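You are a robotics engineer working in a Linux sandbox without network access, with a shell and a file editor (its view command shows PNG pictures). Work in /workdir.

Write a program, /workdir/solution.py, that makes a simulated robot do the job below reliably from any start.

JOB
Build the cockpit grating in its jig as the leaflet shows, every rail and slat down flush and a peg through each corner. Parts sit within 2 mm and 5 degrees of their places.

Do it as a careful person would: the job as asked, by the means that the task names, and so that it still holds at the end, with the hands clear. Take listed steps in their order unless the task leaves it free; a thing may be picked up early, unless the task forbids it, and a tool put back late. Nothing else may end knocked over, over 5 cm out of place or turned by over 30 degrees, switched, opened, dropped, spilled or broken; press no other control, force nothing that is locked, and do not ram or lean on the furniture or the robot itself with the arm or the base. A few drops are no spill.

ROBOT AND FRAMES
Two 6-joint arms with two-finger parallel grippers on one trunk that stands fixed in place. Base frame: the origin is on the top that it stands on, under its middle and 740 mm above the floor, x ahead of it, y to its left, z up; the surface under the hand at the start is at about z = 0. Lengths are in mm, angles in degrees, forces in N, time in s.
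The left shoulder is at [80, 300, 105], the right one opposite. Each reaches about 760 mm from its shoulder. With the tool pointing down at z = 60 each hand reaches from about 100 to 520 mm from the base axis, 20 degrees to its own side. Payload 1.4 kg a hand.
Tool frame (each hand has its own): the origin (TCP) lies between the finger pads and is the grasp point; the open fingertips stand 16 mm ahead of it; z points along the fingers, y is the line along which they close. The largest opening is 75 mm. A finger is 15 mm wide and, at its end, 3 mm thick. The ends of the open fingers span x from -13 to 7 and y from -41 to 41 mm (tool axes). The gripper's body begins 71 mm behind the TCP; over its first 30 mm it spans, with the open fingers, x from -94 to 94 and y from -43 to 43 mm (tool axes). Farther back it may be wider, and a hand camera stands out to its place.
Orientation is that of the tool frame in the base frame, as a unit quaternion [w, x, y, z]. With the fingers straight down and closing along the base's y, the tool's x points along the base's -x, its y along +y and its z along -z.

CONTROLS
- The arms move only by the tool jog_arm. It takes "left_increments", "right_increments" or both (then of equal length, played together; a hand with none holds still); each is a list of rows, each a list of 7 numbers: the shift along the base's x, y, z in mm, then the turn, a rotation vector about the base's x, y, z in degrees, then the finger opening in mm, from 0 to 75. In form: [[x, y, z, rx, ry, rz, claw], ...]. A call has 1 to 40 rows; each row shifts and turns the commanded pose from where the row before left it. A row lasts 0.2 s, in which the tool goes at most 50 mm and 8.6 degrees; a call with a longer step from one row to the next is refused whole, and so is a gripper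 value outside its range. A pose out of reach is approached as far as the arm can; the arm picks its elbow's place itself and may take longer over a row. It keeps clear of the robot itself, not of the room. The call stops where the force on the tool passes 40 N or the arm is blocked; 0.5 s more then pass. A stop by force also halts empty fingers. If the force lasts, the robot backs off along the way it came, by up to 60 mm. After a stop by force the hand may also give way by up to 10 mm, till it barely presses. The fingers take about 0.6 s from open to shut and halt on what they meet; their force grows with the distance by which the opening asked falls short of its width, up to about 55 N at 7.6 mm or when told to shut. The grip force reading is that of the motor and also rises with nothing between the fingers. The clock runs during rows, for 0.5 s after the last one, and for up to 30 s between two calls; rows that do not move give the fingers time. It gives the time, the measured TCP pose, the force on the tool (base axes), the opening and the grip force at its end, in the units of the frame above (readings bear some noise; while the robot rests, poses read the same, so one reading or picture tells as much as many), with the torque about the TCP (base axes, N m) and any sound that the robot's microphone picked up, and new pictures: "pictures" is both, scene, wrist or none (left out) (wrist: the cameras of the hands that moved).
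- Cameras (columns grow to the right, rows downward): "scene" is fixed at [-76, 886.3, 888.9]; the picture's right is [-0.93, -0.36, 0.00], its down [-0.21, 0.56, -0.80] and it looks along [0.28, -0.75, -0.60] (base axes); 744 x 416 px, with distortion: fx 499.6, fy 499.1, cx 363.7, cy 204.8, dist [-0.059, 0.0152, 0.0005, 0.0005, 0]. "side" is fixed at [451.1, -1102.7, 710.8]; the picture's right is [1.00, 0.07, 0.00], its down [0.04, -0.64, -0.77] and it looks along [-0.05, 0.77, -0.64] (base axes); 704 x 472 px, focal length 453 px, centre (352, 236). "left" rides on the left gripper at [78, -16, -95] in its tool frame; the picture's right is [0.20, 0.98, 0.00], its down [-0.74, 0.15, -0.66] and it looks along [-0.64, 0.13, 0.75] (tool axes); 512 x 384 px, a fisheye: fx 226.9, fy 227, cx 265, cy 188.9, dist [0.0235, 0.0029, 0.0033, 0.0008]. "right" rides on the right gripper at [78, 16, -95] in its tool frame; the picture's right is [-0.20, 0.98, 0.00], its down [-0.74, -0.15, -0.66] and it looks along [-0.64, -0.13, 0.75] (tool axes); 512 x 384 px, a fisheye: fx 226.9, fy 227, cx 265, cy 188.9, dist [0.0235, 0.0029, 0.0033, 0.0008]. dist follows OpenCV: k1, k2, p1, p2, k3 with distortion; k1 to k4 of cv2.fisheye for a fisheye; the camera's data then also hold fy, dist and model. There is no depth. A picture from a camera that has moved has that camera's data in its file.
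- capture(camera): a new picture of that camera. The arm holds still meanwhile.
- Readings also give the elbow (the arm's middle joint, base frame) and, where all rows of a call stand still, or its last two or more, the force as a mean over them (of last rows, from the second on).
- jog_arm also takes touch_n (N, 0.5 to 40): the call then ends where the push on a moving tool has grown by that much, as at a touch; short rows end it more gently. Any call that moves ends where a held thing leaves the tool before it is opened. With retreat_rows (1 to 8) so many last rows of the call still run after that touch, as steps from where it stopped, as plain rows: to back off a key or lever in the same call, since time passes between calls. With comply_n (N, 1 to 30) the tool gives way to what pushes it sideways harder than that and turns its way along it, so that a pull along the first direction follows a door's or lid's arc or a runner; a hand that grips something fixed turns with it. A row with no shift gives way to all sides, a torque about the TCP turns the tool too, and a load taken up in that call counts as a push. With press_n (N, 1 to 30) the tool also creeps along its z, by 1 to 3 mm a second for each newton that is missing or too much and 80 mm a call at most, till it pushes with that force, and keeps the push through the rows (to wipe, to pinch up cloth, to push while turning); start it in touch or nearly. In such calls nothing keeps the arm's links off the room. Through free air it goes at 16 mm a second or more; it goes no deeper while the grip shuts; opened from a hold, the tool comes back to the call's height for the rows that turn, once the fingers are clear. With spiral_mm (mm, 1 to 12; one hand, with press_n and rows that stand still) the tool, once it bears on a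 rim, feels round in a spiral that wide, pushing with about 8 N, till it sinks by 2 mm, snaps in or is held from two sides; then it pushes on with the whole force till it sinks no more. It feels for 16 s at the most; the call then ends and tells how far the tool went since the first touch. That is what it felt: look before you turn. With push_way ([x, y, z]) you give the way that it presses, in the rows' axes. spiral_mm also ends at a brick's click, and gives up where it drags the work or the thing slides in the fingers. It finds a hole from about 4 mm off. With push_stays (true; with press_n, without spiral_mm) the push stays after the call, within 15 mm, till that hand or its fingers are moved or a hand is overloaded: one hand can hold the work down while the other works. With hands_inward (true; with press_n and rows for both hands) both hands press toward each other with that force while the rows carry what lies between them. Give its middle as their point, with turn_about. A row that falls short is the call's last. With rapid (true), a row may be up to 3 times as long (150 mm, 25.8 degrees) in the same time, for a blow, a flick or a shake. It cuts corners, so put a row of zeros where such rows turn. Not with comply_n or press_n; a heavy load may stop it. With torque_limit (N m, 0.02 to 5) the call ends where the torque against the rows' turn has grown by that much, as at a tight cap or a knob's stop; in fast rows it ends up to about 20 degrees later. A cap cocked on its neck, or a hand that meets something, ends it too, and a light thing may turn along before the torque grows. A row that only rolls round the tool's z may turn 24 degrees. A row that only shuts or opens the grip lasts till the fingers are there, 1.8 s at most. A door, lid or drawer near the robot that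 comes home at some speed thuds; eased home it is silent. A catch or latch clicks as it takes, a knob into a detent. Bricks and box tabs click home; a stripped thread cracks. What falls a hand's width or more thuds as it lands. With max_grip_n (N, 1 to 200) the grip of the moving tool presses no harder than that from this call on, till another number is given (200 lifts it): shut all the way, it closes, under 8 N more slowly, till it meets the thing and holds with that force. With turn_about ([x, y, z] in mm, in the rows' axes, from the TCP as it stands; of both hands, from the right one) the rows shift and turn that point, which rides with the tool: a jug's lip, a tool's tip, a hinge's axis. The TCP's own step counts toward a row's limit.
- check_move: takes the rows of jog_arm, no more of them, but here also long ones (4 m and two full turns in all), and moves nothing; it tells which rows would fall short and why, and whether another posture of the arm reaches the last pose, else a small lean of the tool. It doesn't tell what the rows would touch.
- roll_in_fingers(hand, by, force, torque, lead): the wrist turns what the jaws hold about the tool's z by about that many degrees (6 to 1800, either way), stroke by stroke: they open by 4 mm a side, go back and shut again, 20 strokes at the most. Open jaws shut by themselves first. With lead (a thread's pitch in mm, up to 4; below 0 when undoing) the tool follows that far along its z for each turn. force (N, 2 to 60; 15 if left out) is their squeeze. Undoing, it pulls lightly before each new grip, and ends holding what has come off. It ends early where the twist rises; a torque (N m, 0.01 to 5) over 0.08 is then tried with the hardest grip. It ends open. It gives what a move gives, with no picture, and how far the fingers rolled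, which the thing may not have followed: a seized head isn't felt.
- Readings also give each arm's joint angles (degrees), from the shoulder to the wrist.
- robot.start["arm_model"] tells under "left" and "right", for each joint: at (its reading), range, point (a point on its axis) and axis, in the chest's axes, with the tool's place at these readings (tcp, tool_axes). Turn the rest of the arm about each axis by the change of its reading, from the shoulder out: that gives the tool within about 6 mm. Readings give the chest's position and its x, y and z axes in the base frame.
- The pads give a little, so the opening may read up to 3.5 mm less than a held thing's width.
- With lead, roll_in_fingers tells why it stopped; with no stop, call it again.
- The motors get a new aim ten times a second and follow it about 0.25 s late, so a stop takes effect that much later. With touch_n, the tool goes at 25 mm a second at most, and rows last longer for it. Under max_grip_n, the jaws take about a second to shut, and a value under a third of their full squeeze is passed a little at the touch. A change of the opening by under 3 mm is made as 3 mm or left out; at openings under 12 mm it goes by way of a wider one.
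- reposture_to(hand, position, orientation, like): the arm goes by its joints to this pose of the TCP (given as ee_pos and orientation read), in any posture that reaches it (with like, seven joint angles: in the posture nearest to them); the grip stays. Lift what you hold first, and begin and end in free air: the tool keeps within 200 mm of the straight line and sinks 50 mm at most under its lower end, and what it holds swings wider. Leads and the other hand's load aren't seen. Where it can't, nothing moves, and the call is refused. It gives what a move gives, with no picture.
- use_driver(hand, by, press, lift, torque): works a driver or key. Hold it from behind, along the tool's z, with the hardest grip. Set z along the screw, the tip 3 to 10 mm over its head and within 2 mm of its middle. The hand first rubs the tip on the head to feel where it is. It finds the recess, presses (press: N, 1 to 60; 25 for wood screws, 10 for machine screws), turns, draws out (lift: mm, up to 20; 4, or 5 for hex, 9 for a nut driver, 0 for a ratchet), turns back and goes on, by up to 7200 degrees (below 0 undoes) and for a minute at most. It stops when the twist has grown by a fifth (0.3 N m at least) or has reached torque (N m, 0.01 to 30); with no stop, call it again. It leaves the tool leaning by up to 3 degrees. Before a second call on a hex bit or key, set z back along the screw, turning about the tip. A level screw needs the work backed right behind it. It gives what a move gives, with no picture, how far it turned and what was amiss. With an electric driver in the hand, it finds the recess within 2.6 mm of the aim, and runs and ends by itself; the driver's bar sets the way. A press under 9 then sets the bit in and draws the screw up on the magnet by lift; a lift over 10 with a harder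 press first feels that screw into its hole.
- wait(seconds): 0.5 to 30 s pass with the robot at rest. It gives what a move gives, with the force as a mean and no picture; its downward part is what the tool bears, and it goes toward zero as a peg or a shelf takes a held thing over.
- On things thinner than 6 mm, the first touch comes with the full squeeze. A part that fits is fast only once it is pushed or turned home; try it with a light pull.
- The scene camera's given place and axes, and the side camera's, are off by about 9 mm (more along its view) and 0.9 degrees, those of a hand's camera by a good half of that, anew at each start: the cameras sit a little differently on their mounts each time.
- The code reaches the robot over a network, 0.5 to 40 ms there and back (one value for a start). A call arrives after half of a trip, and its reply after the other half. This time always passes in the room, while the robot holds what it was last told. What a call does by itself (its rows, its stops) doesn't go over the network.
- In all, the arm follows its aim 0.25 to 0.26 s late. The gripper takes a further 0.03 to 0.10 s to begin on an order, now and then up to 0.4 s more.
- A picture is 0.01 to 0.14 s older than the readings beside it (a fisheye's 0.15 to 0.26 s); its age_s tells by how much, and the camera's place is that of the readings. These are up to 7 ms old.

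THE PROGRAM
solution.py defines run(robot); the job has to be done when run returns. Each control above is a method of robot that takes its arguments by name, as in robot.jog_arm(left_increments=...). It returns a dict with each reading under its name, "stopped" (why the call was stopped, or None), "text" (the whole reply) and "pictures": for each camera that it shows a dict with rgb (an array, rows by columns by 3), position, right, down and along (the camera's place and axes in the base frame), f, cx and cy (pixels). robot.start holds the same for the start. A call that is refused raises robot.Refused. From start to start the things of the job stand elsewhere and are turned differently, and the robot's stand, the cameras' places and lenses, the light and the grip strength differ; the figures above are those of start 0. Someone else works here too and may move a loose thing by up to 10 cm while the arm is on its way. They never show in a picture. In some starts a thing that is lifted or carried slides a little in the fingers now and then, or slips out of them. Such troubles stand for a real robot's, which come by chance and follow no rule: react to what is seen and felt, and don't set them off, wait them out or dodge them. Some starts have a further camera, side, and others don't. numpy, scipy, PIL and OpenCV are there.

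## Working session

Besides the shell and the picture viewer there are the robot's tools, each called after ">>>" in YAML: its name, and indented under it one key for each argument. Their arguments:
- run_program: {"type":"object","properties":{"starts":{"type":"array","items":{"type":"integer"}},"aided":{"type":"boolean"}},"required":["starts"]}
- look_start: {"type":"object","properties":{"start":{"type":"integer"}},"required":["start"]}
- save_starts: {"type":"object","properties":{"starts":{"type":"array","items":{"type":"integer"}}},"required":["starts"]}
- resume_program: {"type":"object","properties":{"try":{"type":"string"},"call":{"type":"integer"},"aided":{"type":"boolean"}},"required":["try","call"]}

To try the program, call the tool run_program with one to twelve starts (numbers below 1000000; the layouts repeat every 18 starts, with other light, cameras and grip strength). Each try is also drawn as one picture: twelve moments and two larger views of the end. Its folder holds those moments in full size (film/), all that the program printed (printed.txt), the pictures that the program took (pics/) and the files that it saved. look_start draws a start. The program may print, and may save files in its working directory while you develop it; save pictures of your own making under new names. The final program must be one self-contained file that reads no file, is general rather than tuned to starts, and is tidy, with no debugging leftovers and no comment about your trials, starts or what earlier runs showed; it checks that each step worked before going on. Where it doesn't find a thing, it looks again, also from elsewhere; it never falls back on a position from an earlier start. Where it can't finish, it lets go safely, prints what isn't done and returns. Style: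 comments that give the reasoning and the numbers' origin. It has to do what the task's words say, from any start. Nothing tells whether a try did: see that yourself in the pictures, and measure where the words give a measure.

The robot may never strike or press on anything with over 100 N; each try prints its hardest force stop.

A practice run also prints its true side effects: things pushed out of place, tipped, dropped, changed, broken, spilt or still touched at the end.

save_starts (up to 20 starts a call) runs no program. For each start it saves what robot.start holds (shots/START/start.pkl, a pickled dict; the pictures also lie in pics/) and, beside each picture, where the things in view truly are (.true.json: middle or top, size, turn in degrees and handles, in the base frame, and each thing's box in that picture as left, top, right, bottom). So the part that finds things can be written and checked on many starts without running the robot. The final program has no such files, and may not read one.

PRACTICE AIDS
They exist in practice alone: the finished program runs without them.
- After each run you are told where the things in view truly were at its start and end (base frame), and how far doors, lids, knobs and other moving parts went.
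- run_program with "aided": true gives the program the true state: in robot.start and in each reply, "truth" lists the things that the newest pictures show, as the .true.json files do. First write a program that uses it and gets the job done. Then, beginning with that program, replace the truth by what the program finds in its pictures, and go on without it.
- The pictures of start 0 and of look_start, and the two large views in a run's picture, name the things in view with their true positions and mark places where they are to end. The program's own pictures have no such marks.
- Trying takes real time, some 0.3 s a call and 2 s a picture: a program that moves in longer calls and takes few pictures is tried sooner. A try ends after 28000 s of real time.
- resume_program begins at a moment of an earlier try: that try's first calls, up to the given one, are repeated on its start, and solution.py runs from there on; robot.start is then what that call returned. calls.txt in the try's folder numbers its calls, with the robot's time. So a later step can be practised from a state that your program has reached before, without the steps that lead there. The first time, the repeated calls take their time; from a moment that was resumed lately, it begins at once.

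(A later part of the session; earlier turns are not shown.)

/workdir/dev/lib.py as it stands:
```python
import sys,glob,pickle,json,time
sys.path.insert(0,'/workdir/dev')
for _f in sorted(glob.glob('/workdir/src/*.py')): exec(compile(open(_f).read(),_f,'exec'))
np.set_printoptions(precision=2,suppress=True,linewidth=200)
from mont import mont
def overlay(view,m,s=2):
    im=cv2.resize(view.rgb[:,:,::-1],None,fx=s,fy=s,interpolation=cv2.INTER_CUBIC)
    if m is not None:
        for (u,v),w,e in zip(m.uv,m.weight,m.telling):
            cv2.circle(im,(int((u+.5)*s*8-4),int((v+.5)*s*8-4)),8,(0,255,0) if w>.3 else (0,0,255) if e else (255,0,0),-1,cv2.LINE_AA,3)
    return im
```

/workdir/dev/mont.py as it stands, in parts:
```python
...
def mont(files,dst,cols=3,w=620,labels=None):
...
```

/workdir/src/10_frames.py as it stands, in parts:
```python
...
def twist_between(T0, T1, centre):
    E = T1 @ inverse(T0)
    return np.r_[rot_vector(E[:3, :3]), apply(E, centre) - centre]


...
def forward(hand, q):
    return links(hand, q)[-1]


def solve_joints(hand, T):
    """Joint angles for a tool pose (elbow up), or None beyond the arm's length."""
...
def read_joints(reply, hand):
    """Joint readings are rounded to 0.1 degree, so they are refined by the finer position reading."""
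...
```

View /workdir/start0/pics/000_scene.png

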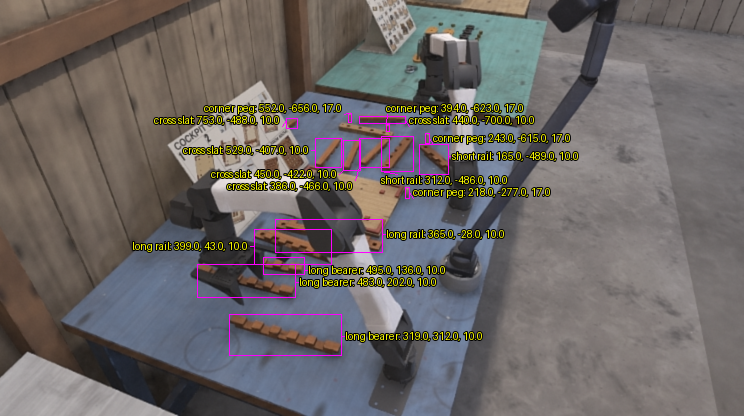

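View /workdir/start0/pics/000_side.png

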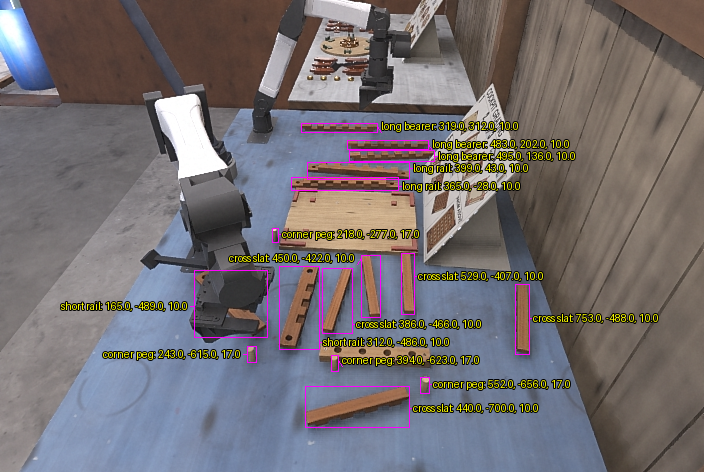

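```bash
cd /workdir && cat solution.py && cat dev/mont.py dev/up.py && ls shots/0 shots/0/pics && cat shots/0/pics/*scene.true.json | head -c 2500
```

```text
import numpy as np, pickle, cv2, time
from scipy.spatial.transform import Rotation as Rot
np.set_printoptions(precision=2,suppress=True,linewidth=200)
def qR(q): return Rot.from_quat([q[1],q[2],q[3],q[0]]).as_matrix()
def rx(a): c,s=np.cos(a),np.sin(a); return np.array([[1,0,0],[0,c,-s],[0,s,c]])
def ry(a): c,s=np.cos(a),np.sin(a); return np.array([[c,0,s],[0,1,0],[-s,0,c]])
def rz(a): c,s=np.cos(a),np.sin(a); return np.array([[c,-s,0],[s,c,0],[0,0,1]])
def mk(R=None,p=(0,0,0)):
    T=np.eye(4)
    if R is not None:T[:3,:3]=R
    T[:3,3]=p;return T
DOWN=np.diag([-1.,1,-1]);D=np.pi/180
def ori(yaw=0,pitch=0,roll=0): return rz(yaw*D)@ry(-pitch*D)@rx(roll*D)@DOWN
SG={'left':np.array([-1,1,1,1,1,1.]),'right':np.array([1,1,1,1,-1,-1.])}
BY={'left':300,'right':-300}
def qread(o,h):
    a=o[h+'_joint angles'];return (np.array([a[0],a[1],a[3],a[4],a[5],a[6]])-[0,0,90,90,90,0])*SG[h]*D
def fk(h,q):
    T=mk(rz(q[0]),(60,BY[h],105))@mk(ry(q[1]),(20,0,0))@mk(ry(q[2]),(0,0,264))@mk(ry(q[3]),(245,0,60))@mk(rx(q[4]),(0,0,-74.05))@mk(rz(q[5]))@mk(DOWN,(-44,0,-166.25))
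    return T
LO=np.array([-148,-88,-88,-178,-88,-118])*D;HI=np.array([148,118,85,-2,88,118])*D
def ik(h,T):
    R=T[:3,:3];W=T[:3,3]-44*R[:,0]-166.25*R[:,2]-[60,BY[h],105]
    q0=np.arctan2(W[1],W[0]);M=rz(-q0)@R@DOWN
    q4=-np.arcsin(np.clip(M[1,2],-1,1));pit=np.arctan2(M[0,2],M[2,2]);q5=np.arctan2(M[1,0],M[1,1])
    x=np.hypot(W[0],W[1])-20+74.05*np.sin(pit);z=W[2]+74.05*np.cos(pit)
    l2=np.hypot(245,60);d=np.hypot(x,z);c=(d*d-264**2-l2**2)/(2*264*l2)
    if abs(c)>1:return None
    e=np.arccos(c);q1=np.arctan2(x,z)-np.arctan2(l2*np.sin(e),264+l2*c);q2=e-np.arctan2(245,60)
    q=np.array([q0,q1,q2,pit-q1-q2,q4,q5])
    return q if (q>LO).all() and (q<HI).all() else None
def pose(o,h): return mk(qR(o[h+'_orientation']),o[h+'_ee_pos'])
class A:
    def __init__(s,robot,h,log):
        s.r=robot;s.h=h;s.last=robot.start;s.T=pose(robot.start,h);s.g=75;s.log=log
    def go(s,p,R=None,g=None,pic=None,step=30,hold=0,tag='',**kw):
        p=np.array(p,float)
        if R is None:R=s.T[:3,:3]
        if g is None:g=s.g
        T=mk(R,p);q=ik(s.h,T)
        if q is None: P('unreachable',p);return
        rv=Rot.from_matrix(R@s.T[:3,:3].T).as_rotvec(degrees=True);d=p-s.T[:3,3]
        n=int(max(1,np.ceil(np.linalg.norm(d)/step),np.ceil(np.linalg.norm(rv)/8)))
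        rows=[[*(d/n),*(rv/n),g]]*n+[[0,0,0,0,0,0,g]]*hold
        rows=[[float(x) for x in r] for r in rows]
        if pic: kw['pictures']=pic
        o=s.r.jog_arm(**{s.h+'_increments':rows},**kw)
        s.T=T;s.g=g;s.last=o;o['cmd']=T;o['hand']=s.h;o['tag']=tag
        m=pose(o,s.h)
        P(len(s.log),s.h[0],'t',o['time_s'],'cmd',p,'err',m[:3,3]-p,'dq',(qread(o,s.h)-q)/D,'F',o[s.h+'_contact_force'],'w',o[s.h+'_grip_width'],o['stopped'] or '',[v for k,v in o.items() if 'reach' in k or 'short' in k] or '')
        s.log.append(o)
        return o
def P(*a):
    with open('out.txt','a') as f: print(*a,file=f)
def run(robot):
    h='right';S={'T':pose(robot.start,h)};rng=np.random.default_rng(0);rec=[]
    try: P(open('/workdir/NOTES.md').read()[:20])
    except Exception as e: P(e)
    def play(qs):
        rows=[];T=S['T']
        for q in qs:
            N=fk(h,q);rows.append([*map(float,N[:3,3]-T[:3,3]),*map(float,Rot.from_matrix(N[:3,:3]@T[:3,:3].T).as_rotvec(degrees=True)),30.]);T=N
        o=robot.jog_arm(right_increments=rows);S['T']=T;S['q']=qs[-1]
        q=(ik(h,pose(o,h))+qread(o,h))/2;rec.append((np.array(qs),q,o[h+'_ee_pos'],o[h+'_contact_force']));S['o']=o
        return q
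    S['q']=ik(h,S['T'])
    def line(q,n): return list(np.linspace(S['q'],q,n+1)[1:])
    def err(T): 
        M=pose(S['o'],h);return '%5.1f %5.1f %5.1f %5.2f |'%(*(M[:3,3]-T[:3,3]),Rot.from_matrix(M[:3,:3]@T[:3,:3].T).as_rotvec(degrees=True)[2])
    for k in range(4):
        T=mk(ori([0,0,80,0][k]),[[395,-280,60],[390,-110,60],[480,-190,60],[300,-200,60]][k]);qg=ik(h,T);qu=ik(h,mk(None,(0,0,25))@T)
        play(line(qu,20));q=play(line(qg,4));s=err(T)
        c=qg.copy()
        for i in range(6): c=c+.7*(qg-q);q=play([c,c]);s+=err(T)
        P('A',s);s=''
        off=np.zeros(6)
        for i in range(5):
            back=qu+np.array([1,0,0,0,1.5,1.5])*D
            q=play(line(back+off,4)+[back+off]+list(np.linspace(back,qg,7)[1:]+off)+[qg+off]);s+=err(T);off+=(qg-q)*(1 if i<2 else .6)
        P('D',s);s=''
        off=np.zeros(6);b=np.array([.45,1.1,-1.1,.9,.6,-.7])*D
        for i in range(5):
            q=play([qg+off+b*a*(-1)**j for j,a in enumerate(np.linspace(2,.4,12))]+[qg+off]*2);s+=err(T);off+=(qg-q)*(1 if i<2 else .6)
        P('C',s);s=''
        off=np.zeros(6)
        for i in range(5):
            q=play([qg+off+b*a*(-1)**(j//2) for j,a in enumerate(np.linspace(1.6,.3,20))]+[qg+off]*2);s+=err(T);off+=(qg-q)*(1 if i<2 else .6)
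        P('C2',s)
    pickle.dump(rec,open('rec.pkl','wb'))
import sys,cv2,numpy as np
def mont(files,dst,cols=3,w=620,labels=None):
    ims=[]
    for i,f in enumerate(files):
        im=cv2.imread(f) if isinstance(f,str) else f
        im=cv2.resize(im,(w,int(im.shape[0]*w/im.shape[1])),interpolation=cv2.INTER_AREA if w<im.shape[1] else cv2.INTER_CUBIC)
        if labels: cv2.putText(im,str(labels[i]),(5,18),0,0.6,(0,255,255),2)
        ims.append(im)
    h=max(i.shape[0] for i in ims)
    rows=(len(ims)+cols-1)//cols
    out=np.zeros((rows*h,cols*w,3),np.uint8)
    for i,im in enumerate(ims): out[i//cols*h:i//cols*h+im.shape[0],i%cols*w:i%cols*w+w]=im
    cv2.imwrite(dst,out)
import sys,cv2
def up(src,dst,box=None,s=2):
    im=cv2.imread(src)
    if box: im=im[box[1]:box[3],box[0]:box[2]]
    cv2.imwrite(dst,cv2.resize(im,None,fx=s,fy=s,interpolation=cv2.INTER_CUBIC))
if __name__=='__main__':
    a=sys.argv
    up(a[1],a[2],[int(x) for x in a[4:8]] if len(a)>4 else None,float(a[3]))
shots/0:
pics
start.pkl

shots/0/pics:
000_left.json
000_left.png
000_left.true.json
000_right.json
000_right.png
000_right.true.json
000_scene.json
000_scene.png
000_scene.true.json
000_side.json
000_side.png
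000_side.true.json
{"time_s": 0.0, "things": [{"name": "long rail", "centre": [365.0, -28.0, 10.0], "size": [296.0, 32.0, 20.0], "yaw": -177.0, "tilt": 0, "foot_top_z": [0.0, 20.0], "box": [275, 219, 382, 252]}, {"name": "long rail", "centre": [399.0, 43.0, 10.0], "size": [296.0, 32.0, 20.0], "yaw": -4.0, "tilt": 0, "foot_top_z": [0.0, 20.0], "box": [254, 229, 331, 264]}, {"name": "short rail", "centre": [165.0, -489.0, 10.0], "size": [212.0, 32.0, 20.0], "yaw": -41.0, "tilt": 0, "foot_top_z": [0.0, 20.0], "box": [419, 144, 448, 174]}, {"name": "short rail", "centre": [312.0, -486.0, 10.0], "size": [212.0, 32.0, 20.0], "yaw": -94.0, "tilt": 0, "foot_top_z": [0.0, 20.0], "box": [381, 136, 413, 171]}, {"name": "corner peg", "centre": [218.0, -277.0, 17.0], "size": [12.0, 12.0, 34.0], "yaw": -162.0, "tilt": 0, "foot_top_z": [0.0, 34.0], "box": [405, 187, 409, 198]}, {"name": "corner peg", "centre": [394.0, -623.0, 17.0], "size": [12.0, 12.0, 34.0], "yaw": 140.0, "tilt": 0, "foot_top_z": [0.0, 34.0], "box": [386, 124, 389, 131]}, {"name": "corner peg", "centre": [243.0, -615.0, 17.0], "size": [12.0, 12.0, 34.0], "yaw": 78.0, "tilt": 0, "foot_top_z": [0.0, 34.0], "box": [425, 133, 429, 143]}, {"name": "corner peg", "centre": [552.0, -656.0, 17.0], "size": [12.0, 12.0, 34.0], "yaw": -15.0, "tilt": 0, "foot_top_z": [0.0, 34.0], "box": [348, 113, 351, 122]}, {"name": "long bearer", "centre": [495.0, 136.0, 10.0], "size": [256.0, 20.0, 20.0], "yaw": 7.0, "tilt": 0, "foot_top_z": [0.0, 20.0], "box": [263, 257, 304, 274]}, {"name": "long bearer", "centre": [483.0, 202.0, 10.0], "size": [256.0, 20.0, 20.0], "yaw": 3.0, "tilt": 0, "foot_top_z": [0.0, 20.0], "box": [197, 264, 295, 297]}, {"name": "long bearer", "centre": [319.0, 312.0, 10.0], "size": [256.0, 20.0, 20.0], "yaw": -177.0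, "tilt": 0, "foot_top_z": [0.0, 20.0], "box": [229, 314, 341, 355]}, {"name": "cross slat", "centre": [753.0, -488.0, 10.0], "size": [172.0, 20.0, 20.0], "yaw": 78.0, "tilt": 0, "foot_top_z": [0.0, 20.0], "box": [286, 118, 297, 128]}, {"name": "cross slat", "centre": [440.0, -700.0, 10.0], "size": [172.0, 20.0, 20.0], "yaw": 20.0, "tilt": 0, "foot_top_z": [0.0, 20.0], "box": [359, 116, 405, 123]}, {"name": "cross slat", "centre": [450.0, -422.0, 10.0], "size": [172.0, 20.0, 20.0], "yaw": -81.0, "tilt": 0, "foot_top_z": [0.0, 20.0], "box": [343, 140, 360, 170]}, {"name": "cross slat", "centre": [529.0, -407.0, 10.0], "size": [172.0, 20.0, 20.0], "yaw": 91.0, "tilt": 0, "foot_top_z": [0.0, 20.0], "box": [315, 
```

```bash
cd /workdir && cat > dev/layouts.py <<'EOF'
import json,glob,cv2,numpy as np,pickle,sys
sys.path.insert(0,'/workdir/dev')
from mont import mont
def truth(n):
    out={}
    for f in glob.glob(f'/workdir/shots/{n}/pics/*.true.json'):
        for t in json.load(open(f))['things']:
            out[(t['name'],tuple(t['centre']))]=t
    return list(out.values())
if __name__=='__main__':
    ims=[]
    for n in range(18):
        s=0.42
        im=np.full((int(900*s),int(1500*s),3),255,np.uint8)
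        P=lambda x,y:(int((650-y)*s),int((850-x)*s))
        for b in (300,-300):
            cv2.circle(im,P(60,b),int(50*s),(0,0,0),1);cv2.circle(im,P(60,b),int(510*s),(200,200,200),1);cv2.circle(im,P(60,b),int(650*s),(220,220,255),1)
        T=truth(n)
        for t in T:
            c=t['centre'];a=np.radians(t['yaw']);u=np.array([np.cos(a),np.sin(a)]);v=np.array([-u[1],u[0]])
            L,W=t['size'][0]/2,t['size'][1]/2
            pts=np.array([P(*(np.array(c[:2])+i*L*u+j*W*v)) for i,j in ((1,1),(1,-1),(-1,-1),(-1,1))])
            col={'long rail':(0,0,200),'short rail':(0,140,255),'corner peg':(200,0,200),'long bearer':(0,150,0),'cross slat':(200,100,0)}.get(t['name'],(0,0,0))
            cv2.fillPoly(im,[pts],col)
            if 'rail' in t['name']: cv2.circle(im,P(*(np.array(c[:2])+22*v)),2,(0,0,0),-1)
        st=pickle.load(open(f'/workdir/shots/{n}/start.pkl','rb'))
        for h in ('left','right'): cv2.drawMarker(im,P(*st[h+'_ee_pos'][:2]),(0,0,0),markerSize=8)
        cv2.putText(im,f'{n} ({len(T)})',(5,18),0,0.6,(0,0,0),2)
        ims.append(im)
    mont(ims,'/workdir/dev/layouts.png',3,630)
EOF
python3 dev/layouts.py
```

```text
(no output)
```

View /workdir/dev/layouts.png

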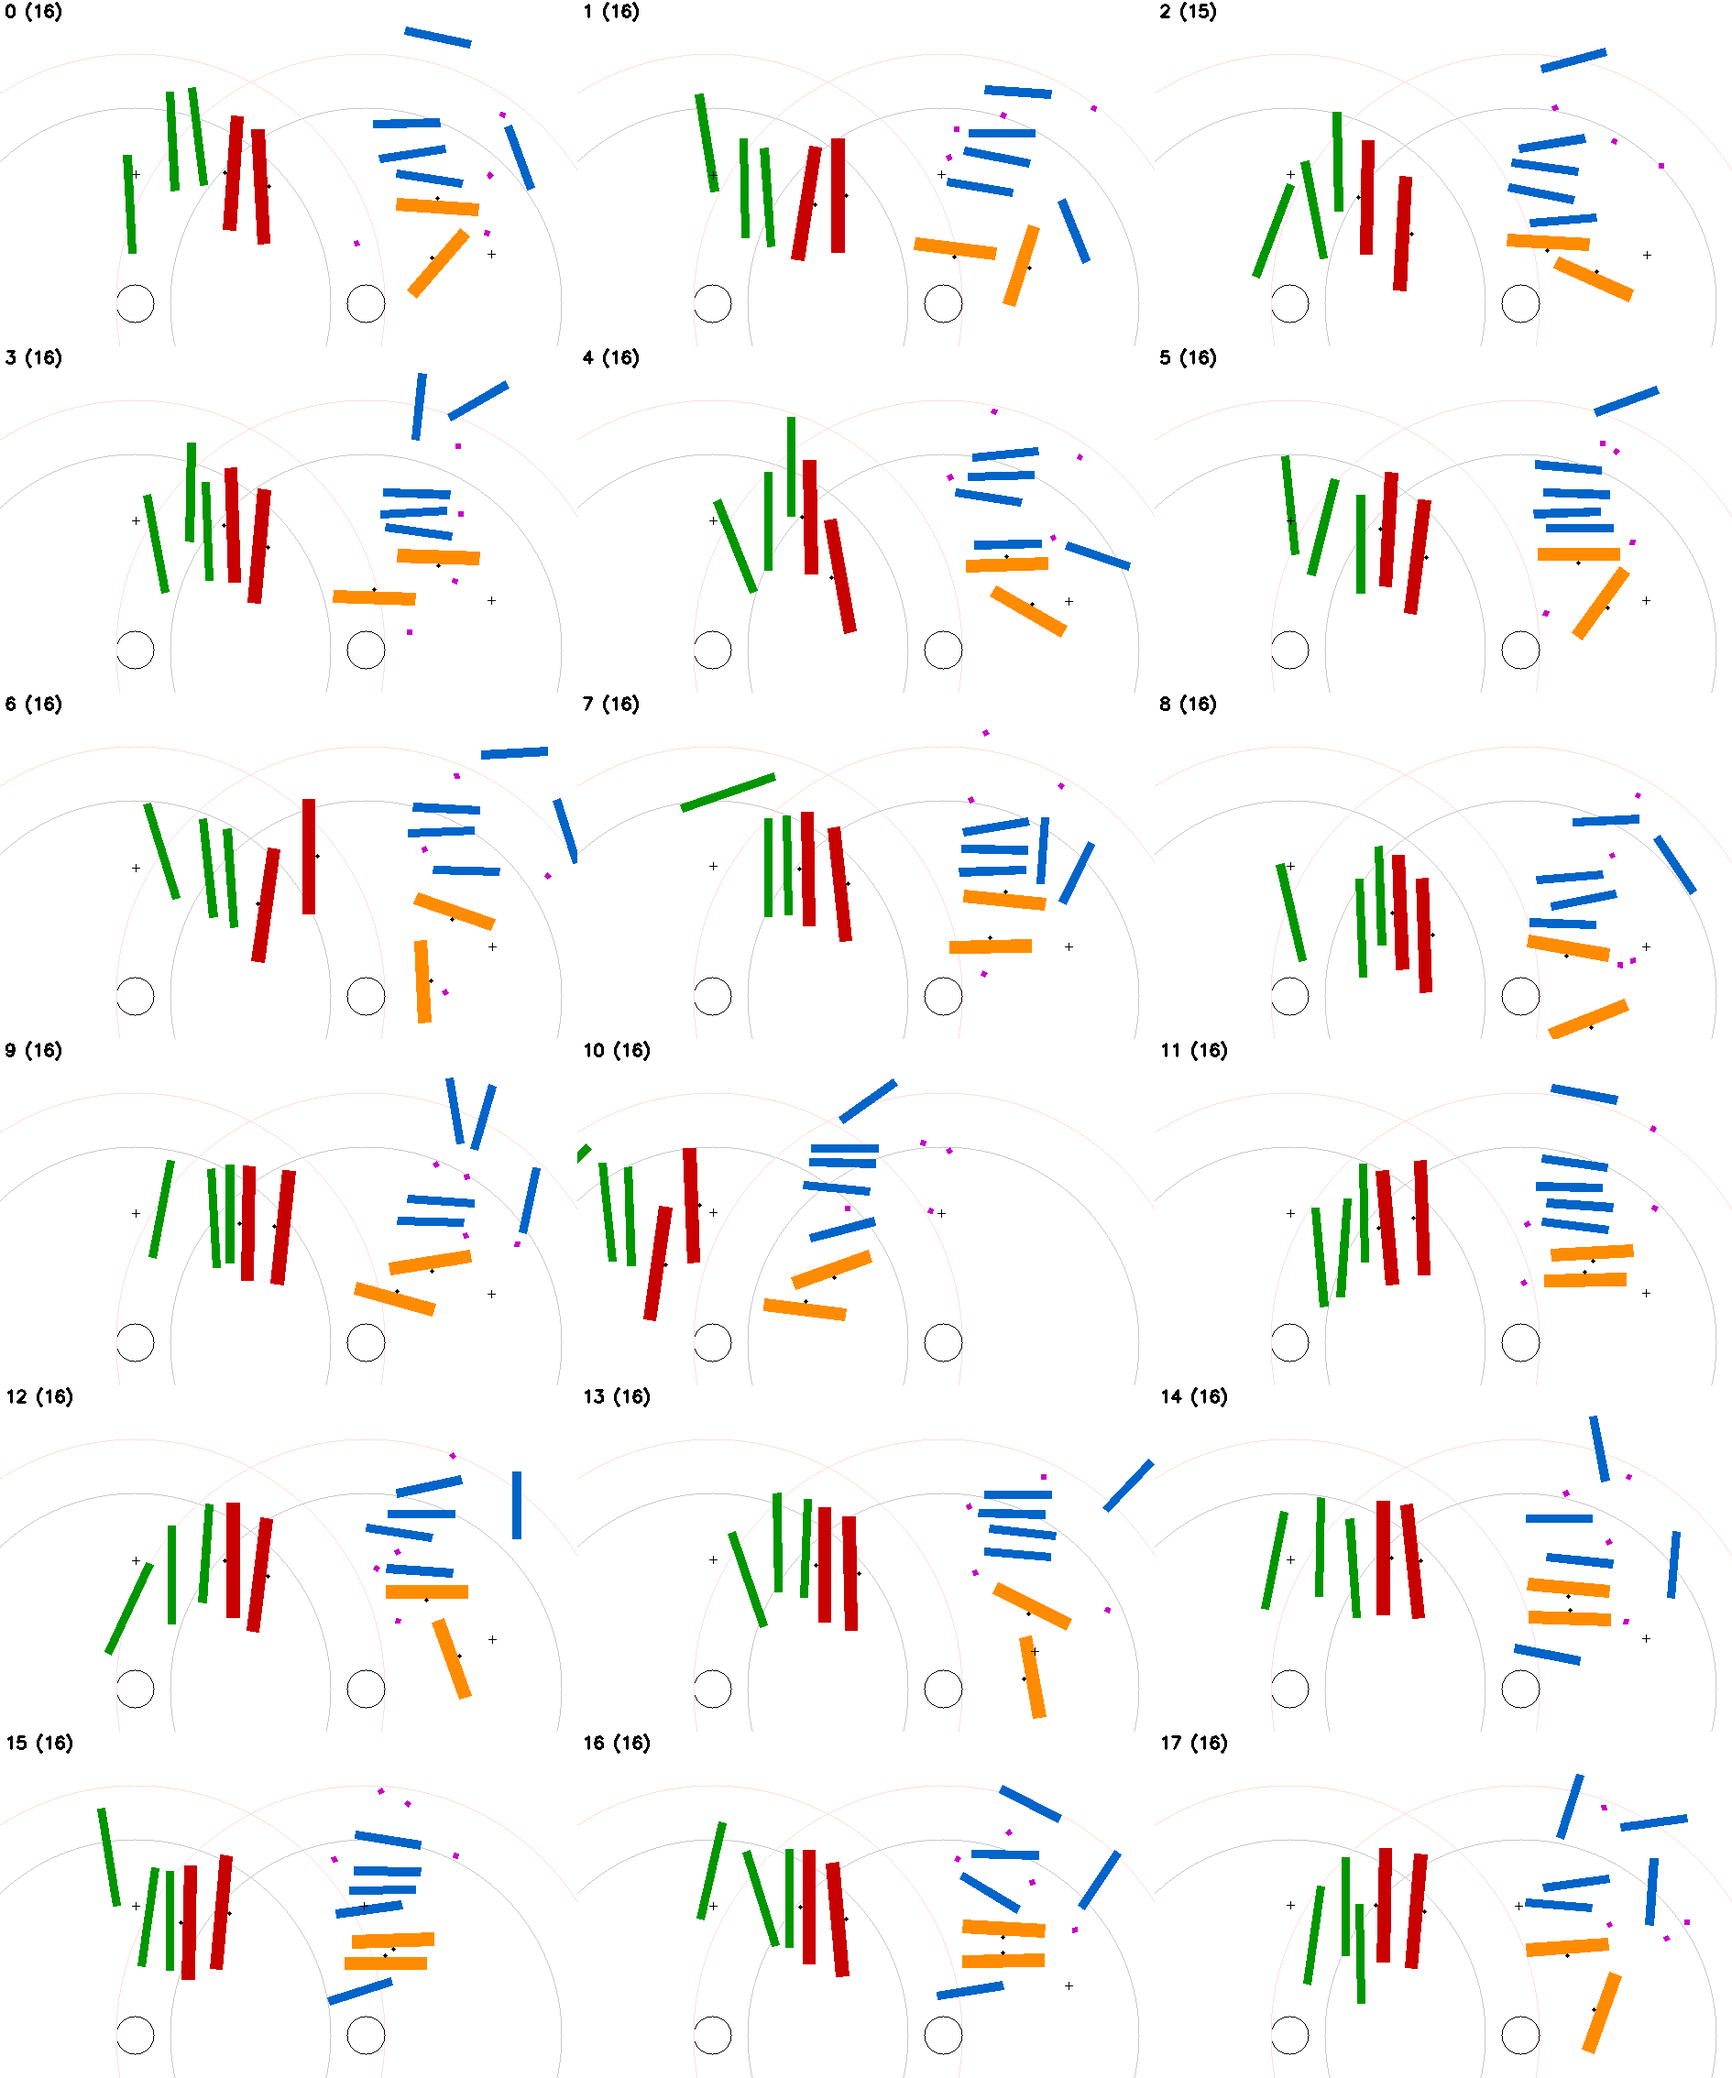

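```bash
cd /workdir && python3 - <<'EOF'
import pickle,numpy as np,sys
sys.path.insert(0,'dev')
exec(open('dev/lib.py').read())
L=pickle.load(open('runs/004_start0/log.pkl','rb'))
o=L[3]
print({k:(v if k not in('pictures','truth','cmd') else '...') for k,v in o.items()})
print({k:(v if k!='rgb' else '') for k,v in list(o['pictures'].values())[0].items()})
# stiffness: torque from wrench vs. joint error
rows=[]
for o in L:
    if 'cmd' not in o or 'hand' not in o: continue
    h=o['hand']
    q=read_joints(o,h);qc=solve_joints(h,o['cmd'])
    if qc is None: continue
    T=forward(h,q)
    J=np.array([twist_between(T, forward(h, q + 1e-4 * e), T[:3, 3]) for e in np.eye(6)]).T / 1e-4
    w=np.r_[o[h+'_moment'],np.array(o[h+'_contact_force'])/1000]
    if h=='right': rows.append(np.r_[(qc-q),J.T@w])
rows=np.array(rows)
for j in range(6):
    A=np.c_[rows[:,j],np.ones(len(rows))];c=np.linalg.lstsq(A,rows[:,6+j],rcond=None)[0]
    print(j,c,np.std(rows[:,6+j]-A@c).round(3),np.std(rows[:,6+j]).round(3),(np.std(rows[:,j])/DEG).round(2),(np.mean(rows[:,j])/DEG).round(2))
EOF
```

```text
{'stopped': None, 'text': "time_s: 7.4\nleft_ee_pos: [396.7, 295.8, 114.9]\nleft_orientation: [-0.009, 0.0, 1.0, -0.003]\nleft_contact_force: [0.0, -0.2, 0.1]\nleft_mean force: [-0.04, 0.08, -0.23]\nleft_moment: [0.0, 0.0, 0.01]\nleft_grip_width: 74.9\nleft_finger_force: 0.0\nleft_joint angles: [0.5, 25.3, 0.0, 76.0, 79.6, 89.7, 0.5]\nleft_elbow: [193.0, 298.9, 344.0]\nright_ee_pos: [300.0, -461.2, 47.8]\nright_orientation: [-0.007, 0.704, 0.71, 0.001]\nright_contact_force: [1.3, -1.9, -0.1]\nright_mean force: [2.56, -2.18, 0.3]\nright_moment: [0.03, 0.03, 0.01]\nright_grip_width: 74.9\nright_finger_force: 0.1\nright_joint angles: [-40.6, 12.8, 0.0, 108.2, 59.8, 89.9, 49.0]\nright_elbow: [120.0,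 -351.2, 362.2]\nright joints allow a turn about the tool's z of: [60.0, -180.0]\nchest position: [0.0, 0.0, 105.1]\nchest axes: [[1.0, 0.0, 0.0], [0.0, 1.0, 0.0], [0.0, 0.0, 1.0]]", 'time_s': 7.4, 'left_ee_pos': [396.7, 295.8, 114.9], 'left_orientation': [-0.009, 0.0, 1.0, -0.003], 'left_contact_force': [0.0, -0.2, 0.1], 'left_mean force': [-0.04, 0.08, -0.23], 'left_moment': [0.0, 0.0, 0.01], 'left_grip_width': 74.9, 'left_finger_force': 0.0, 'left_joint angles': [0.5, 25.3, 0.0, 76.0, 79.6, 89.7, 0.5], 'left_elbow': [193.0, 298.9, 344.0], 'right_ee_pos': [300.0, -461.2, 47.8], 'right_orientation': [-0.007, 0.704, 0.71, 0.001], 'right_contact_force': [1.3, -1.9, -0.1], 'right_mean force': [2.56, -2.18, 0.3], 'right_moment': [0.03, 0.03, 0.01], 'right_grip_width': 74.9, 'right_finger_force': 0.1, 'right_joint angles': [-40.6, 12.8, 0.0, 108.2, 59.8, 89.9, 49.0], 'right_elbow': [120.0, -351.2, 362.2], "right joints allow a turn about the tool's z of": [60.0, -180.0], 'chest position': [0.0, 0.0, 105.1], 'chest axes': [[1.0, 0.0, 0.0], [0.0, 1.0, 0.0], [0.0, 0.0, 1.0]], 'truth': '...', 'pictures': '...', 'cmd': '...', 'hand': 'right', 'tag': 'short'}
{'position': array([ 315.8, -383.9,  142.7]), 'right': array([ 0.98, -0.2 , -0.01]), 'down': array([-0.14, -0.75,  0.65]), 'along': array([-0.14, -0.64, -0.76]), 'f': 226.9, 'cx': 265.0, 'cy': 188.9, 'fy': 227.0, 'dist': array([0.02, 0.  , 0.  , 0.  ]), 'model': 'fisheye', 'age_s': 0.174, 'rgb': ''}
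0 [1.38 0.01] 0.203 0.203 0.21 -0.1
1 [21.85  0.17] 0.259 0.35 0.62 -0.25
2 [-26.55   0.29] 0.816 0.876 0.69 0.4
3 [26.37  0.24] 0.636 0.669 0.46 -0.32
4 [-0.5  0. ] 0.099 0.099 0.2 0.1
5 [0.67 0.01] 0.064 0.064 0.43 0.11
```

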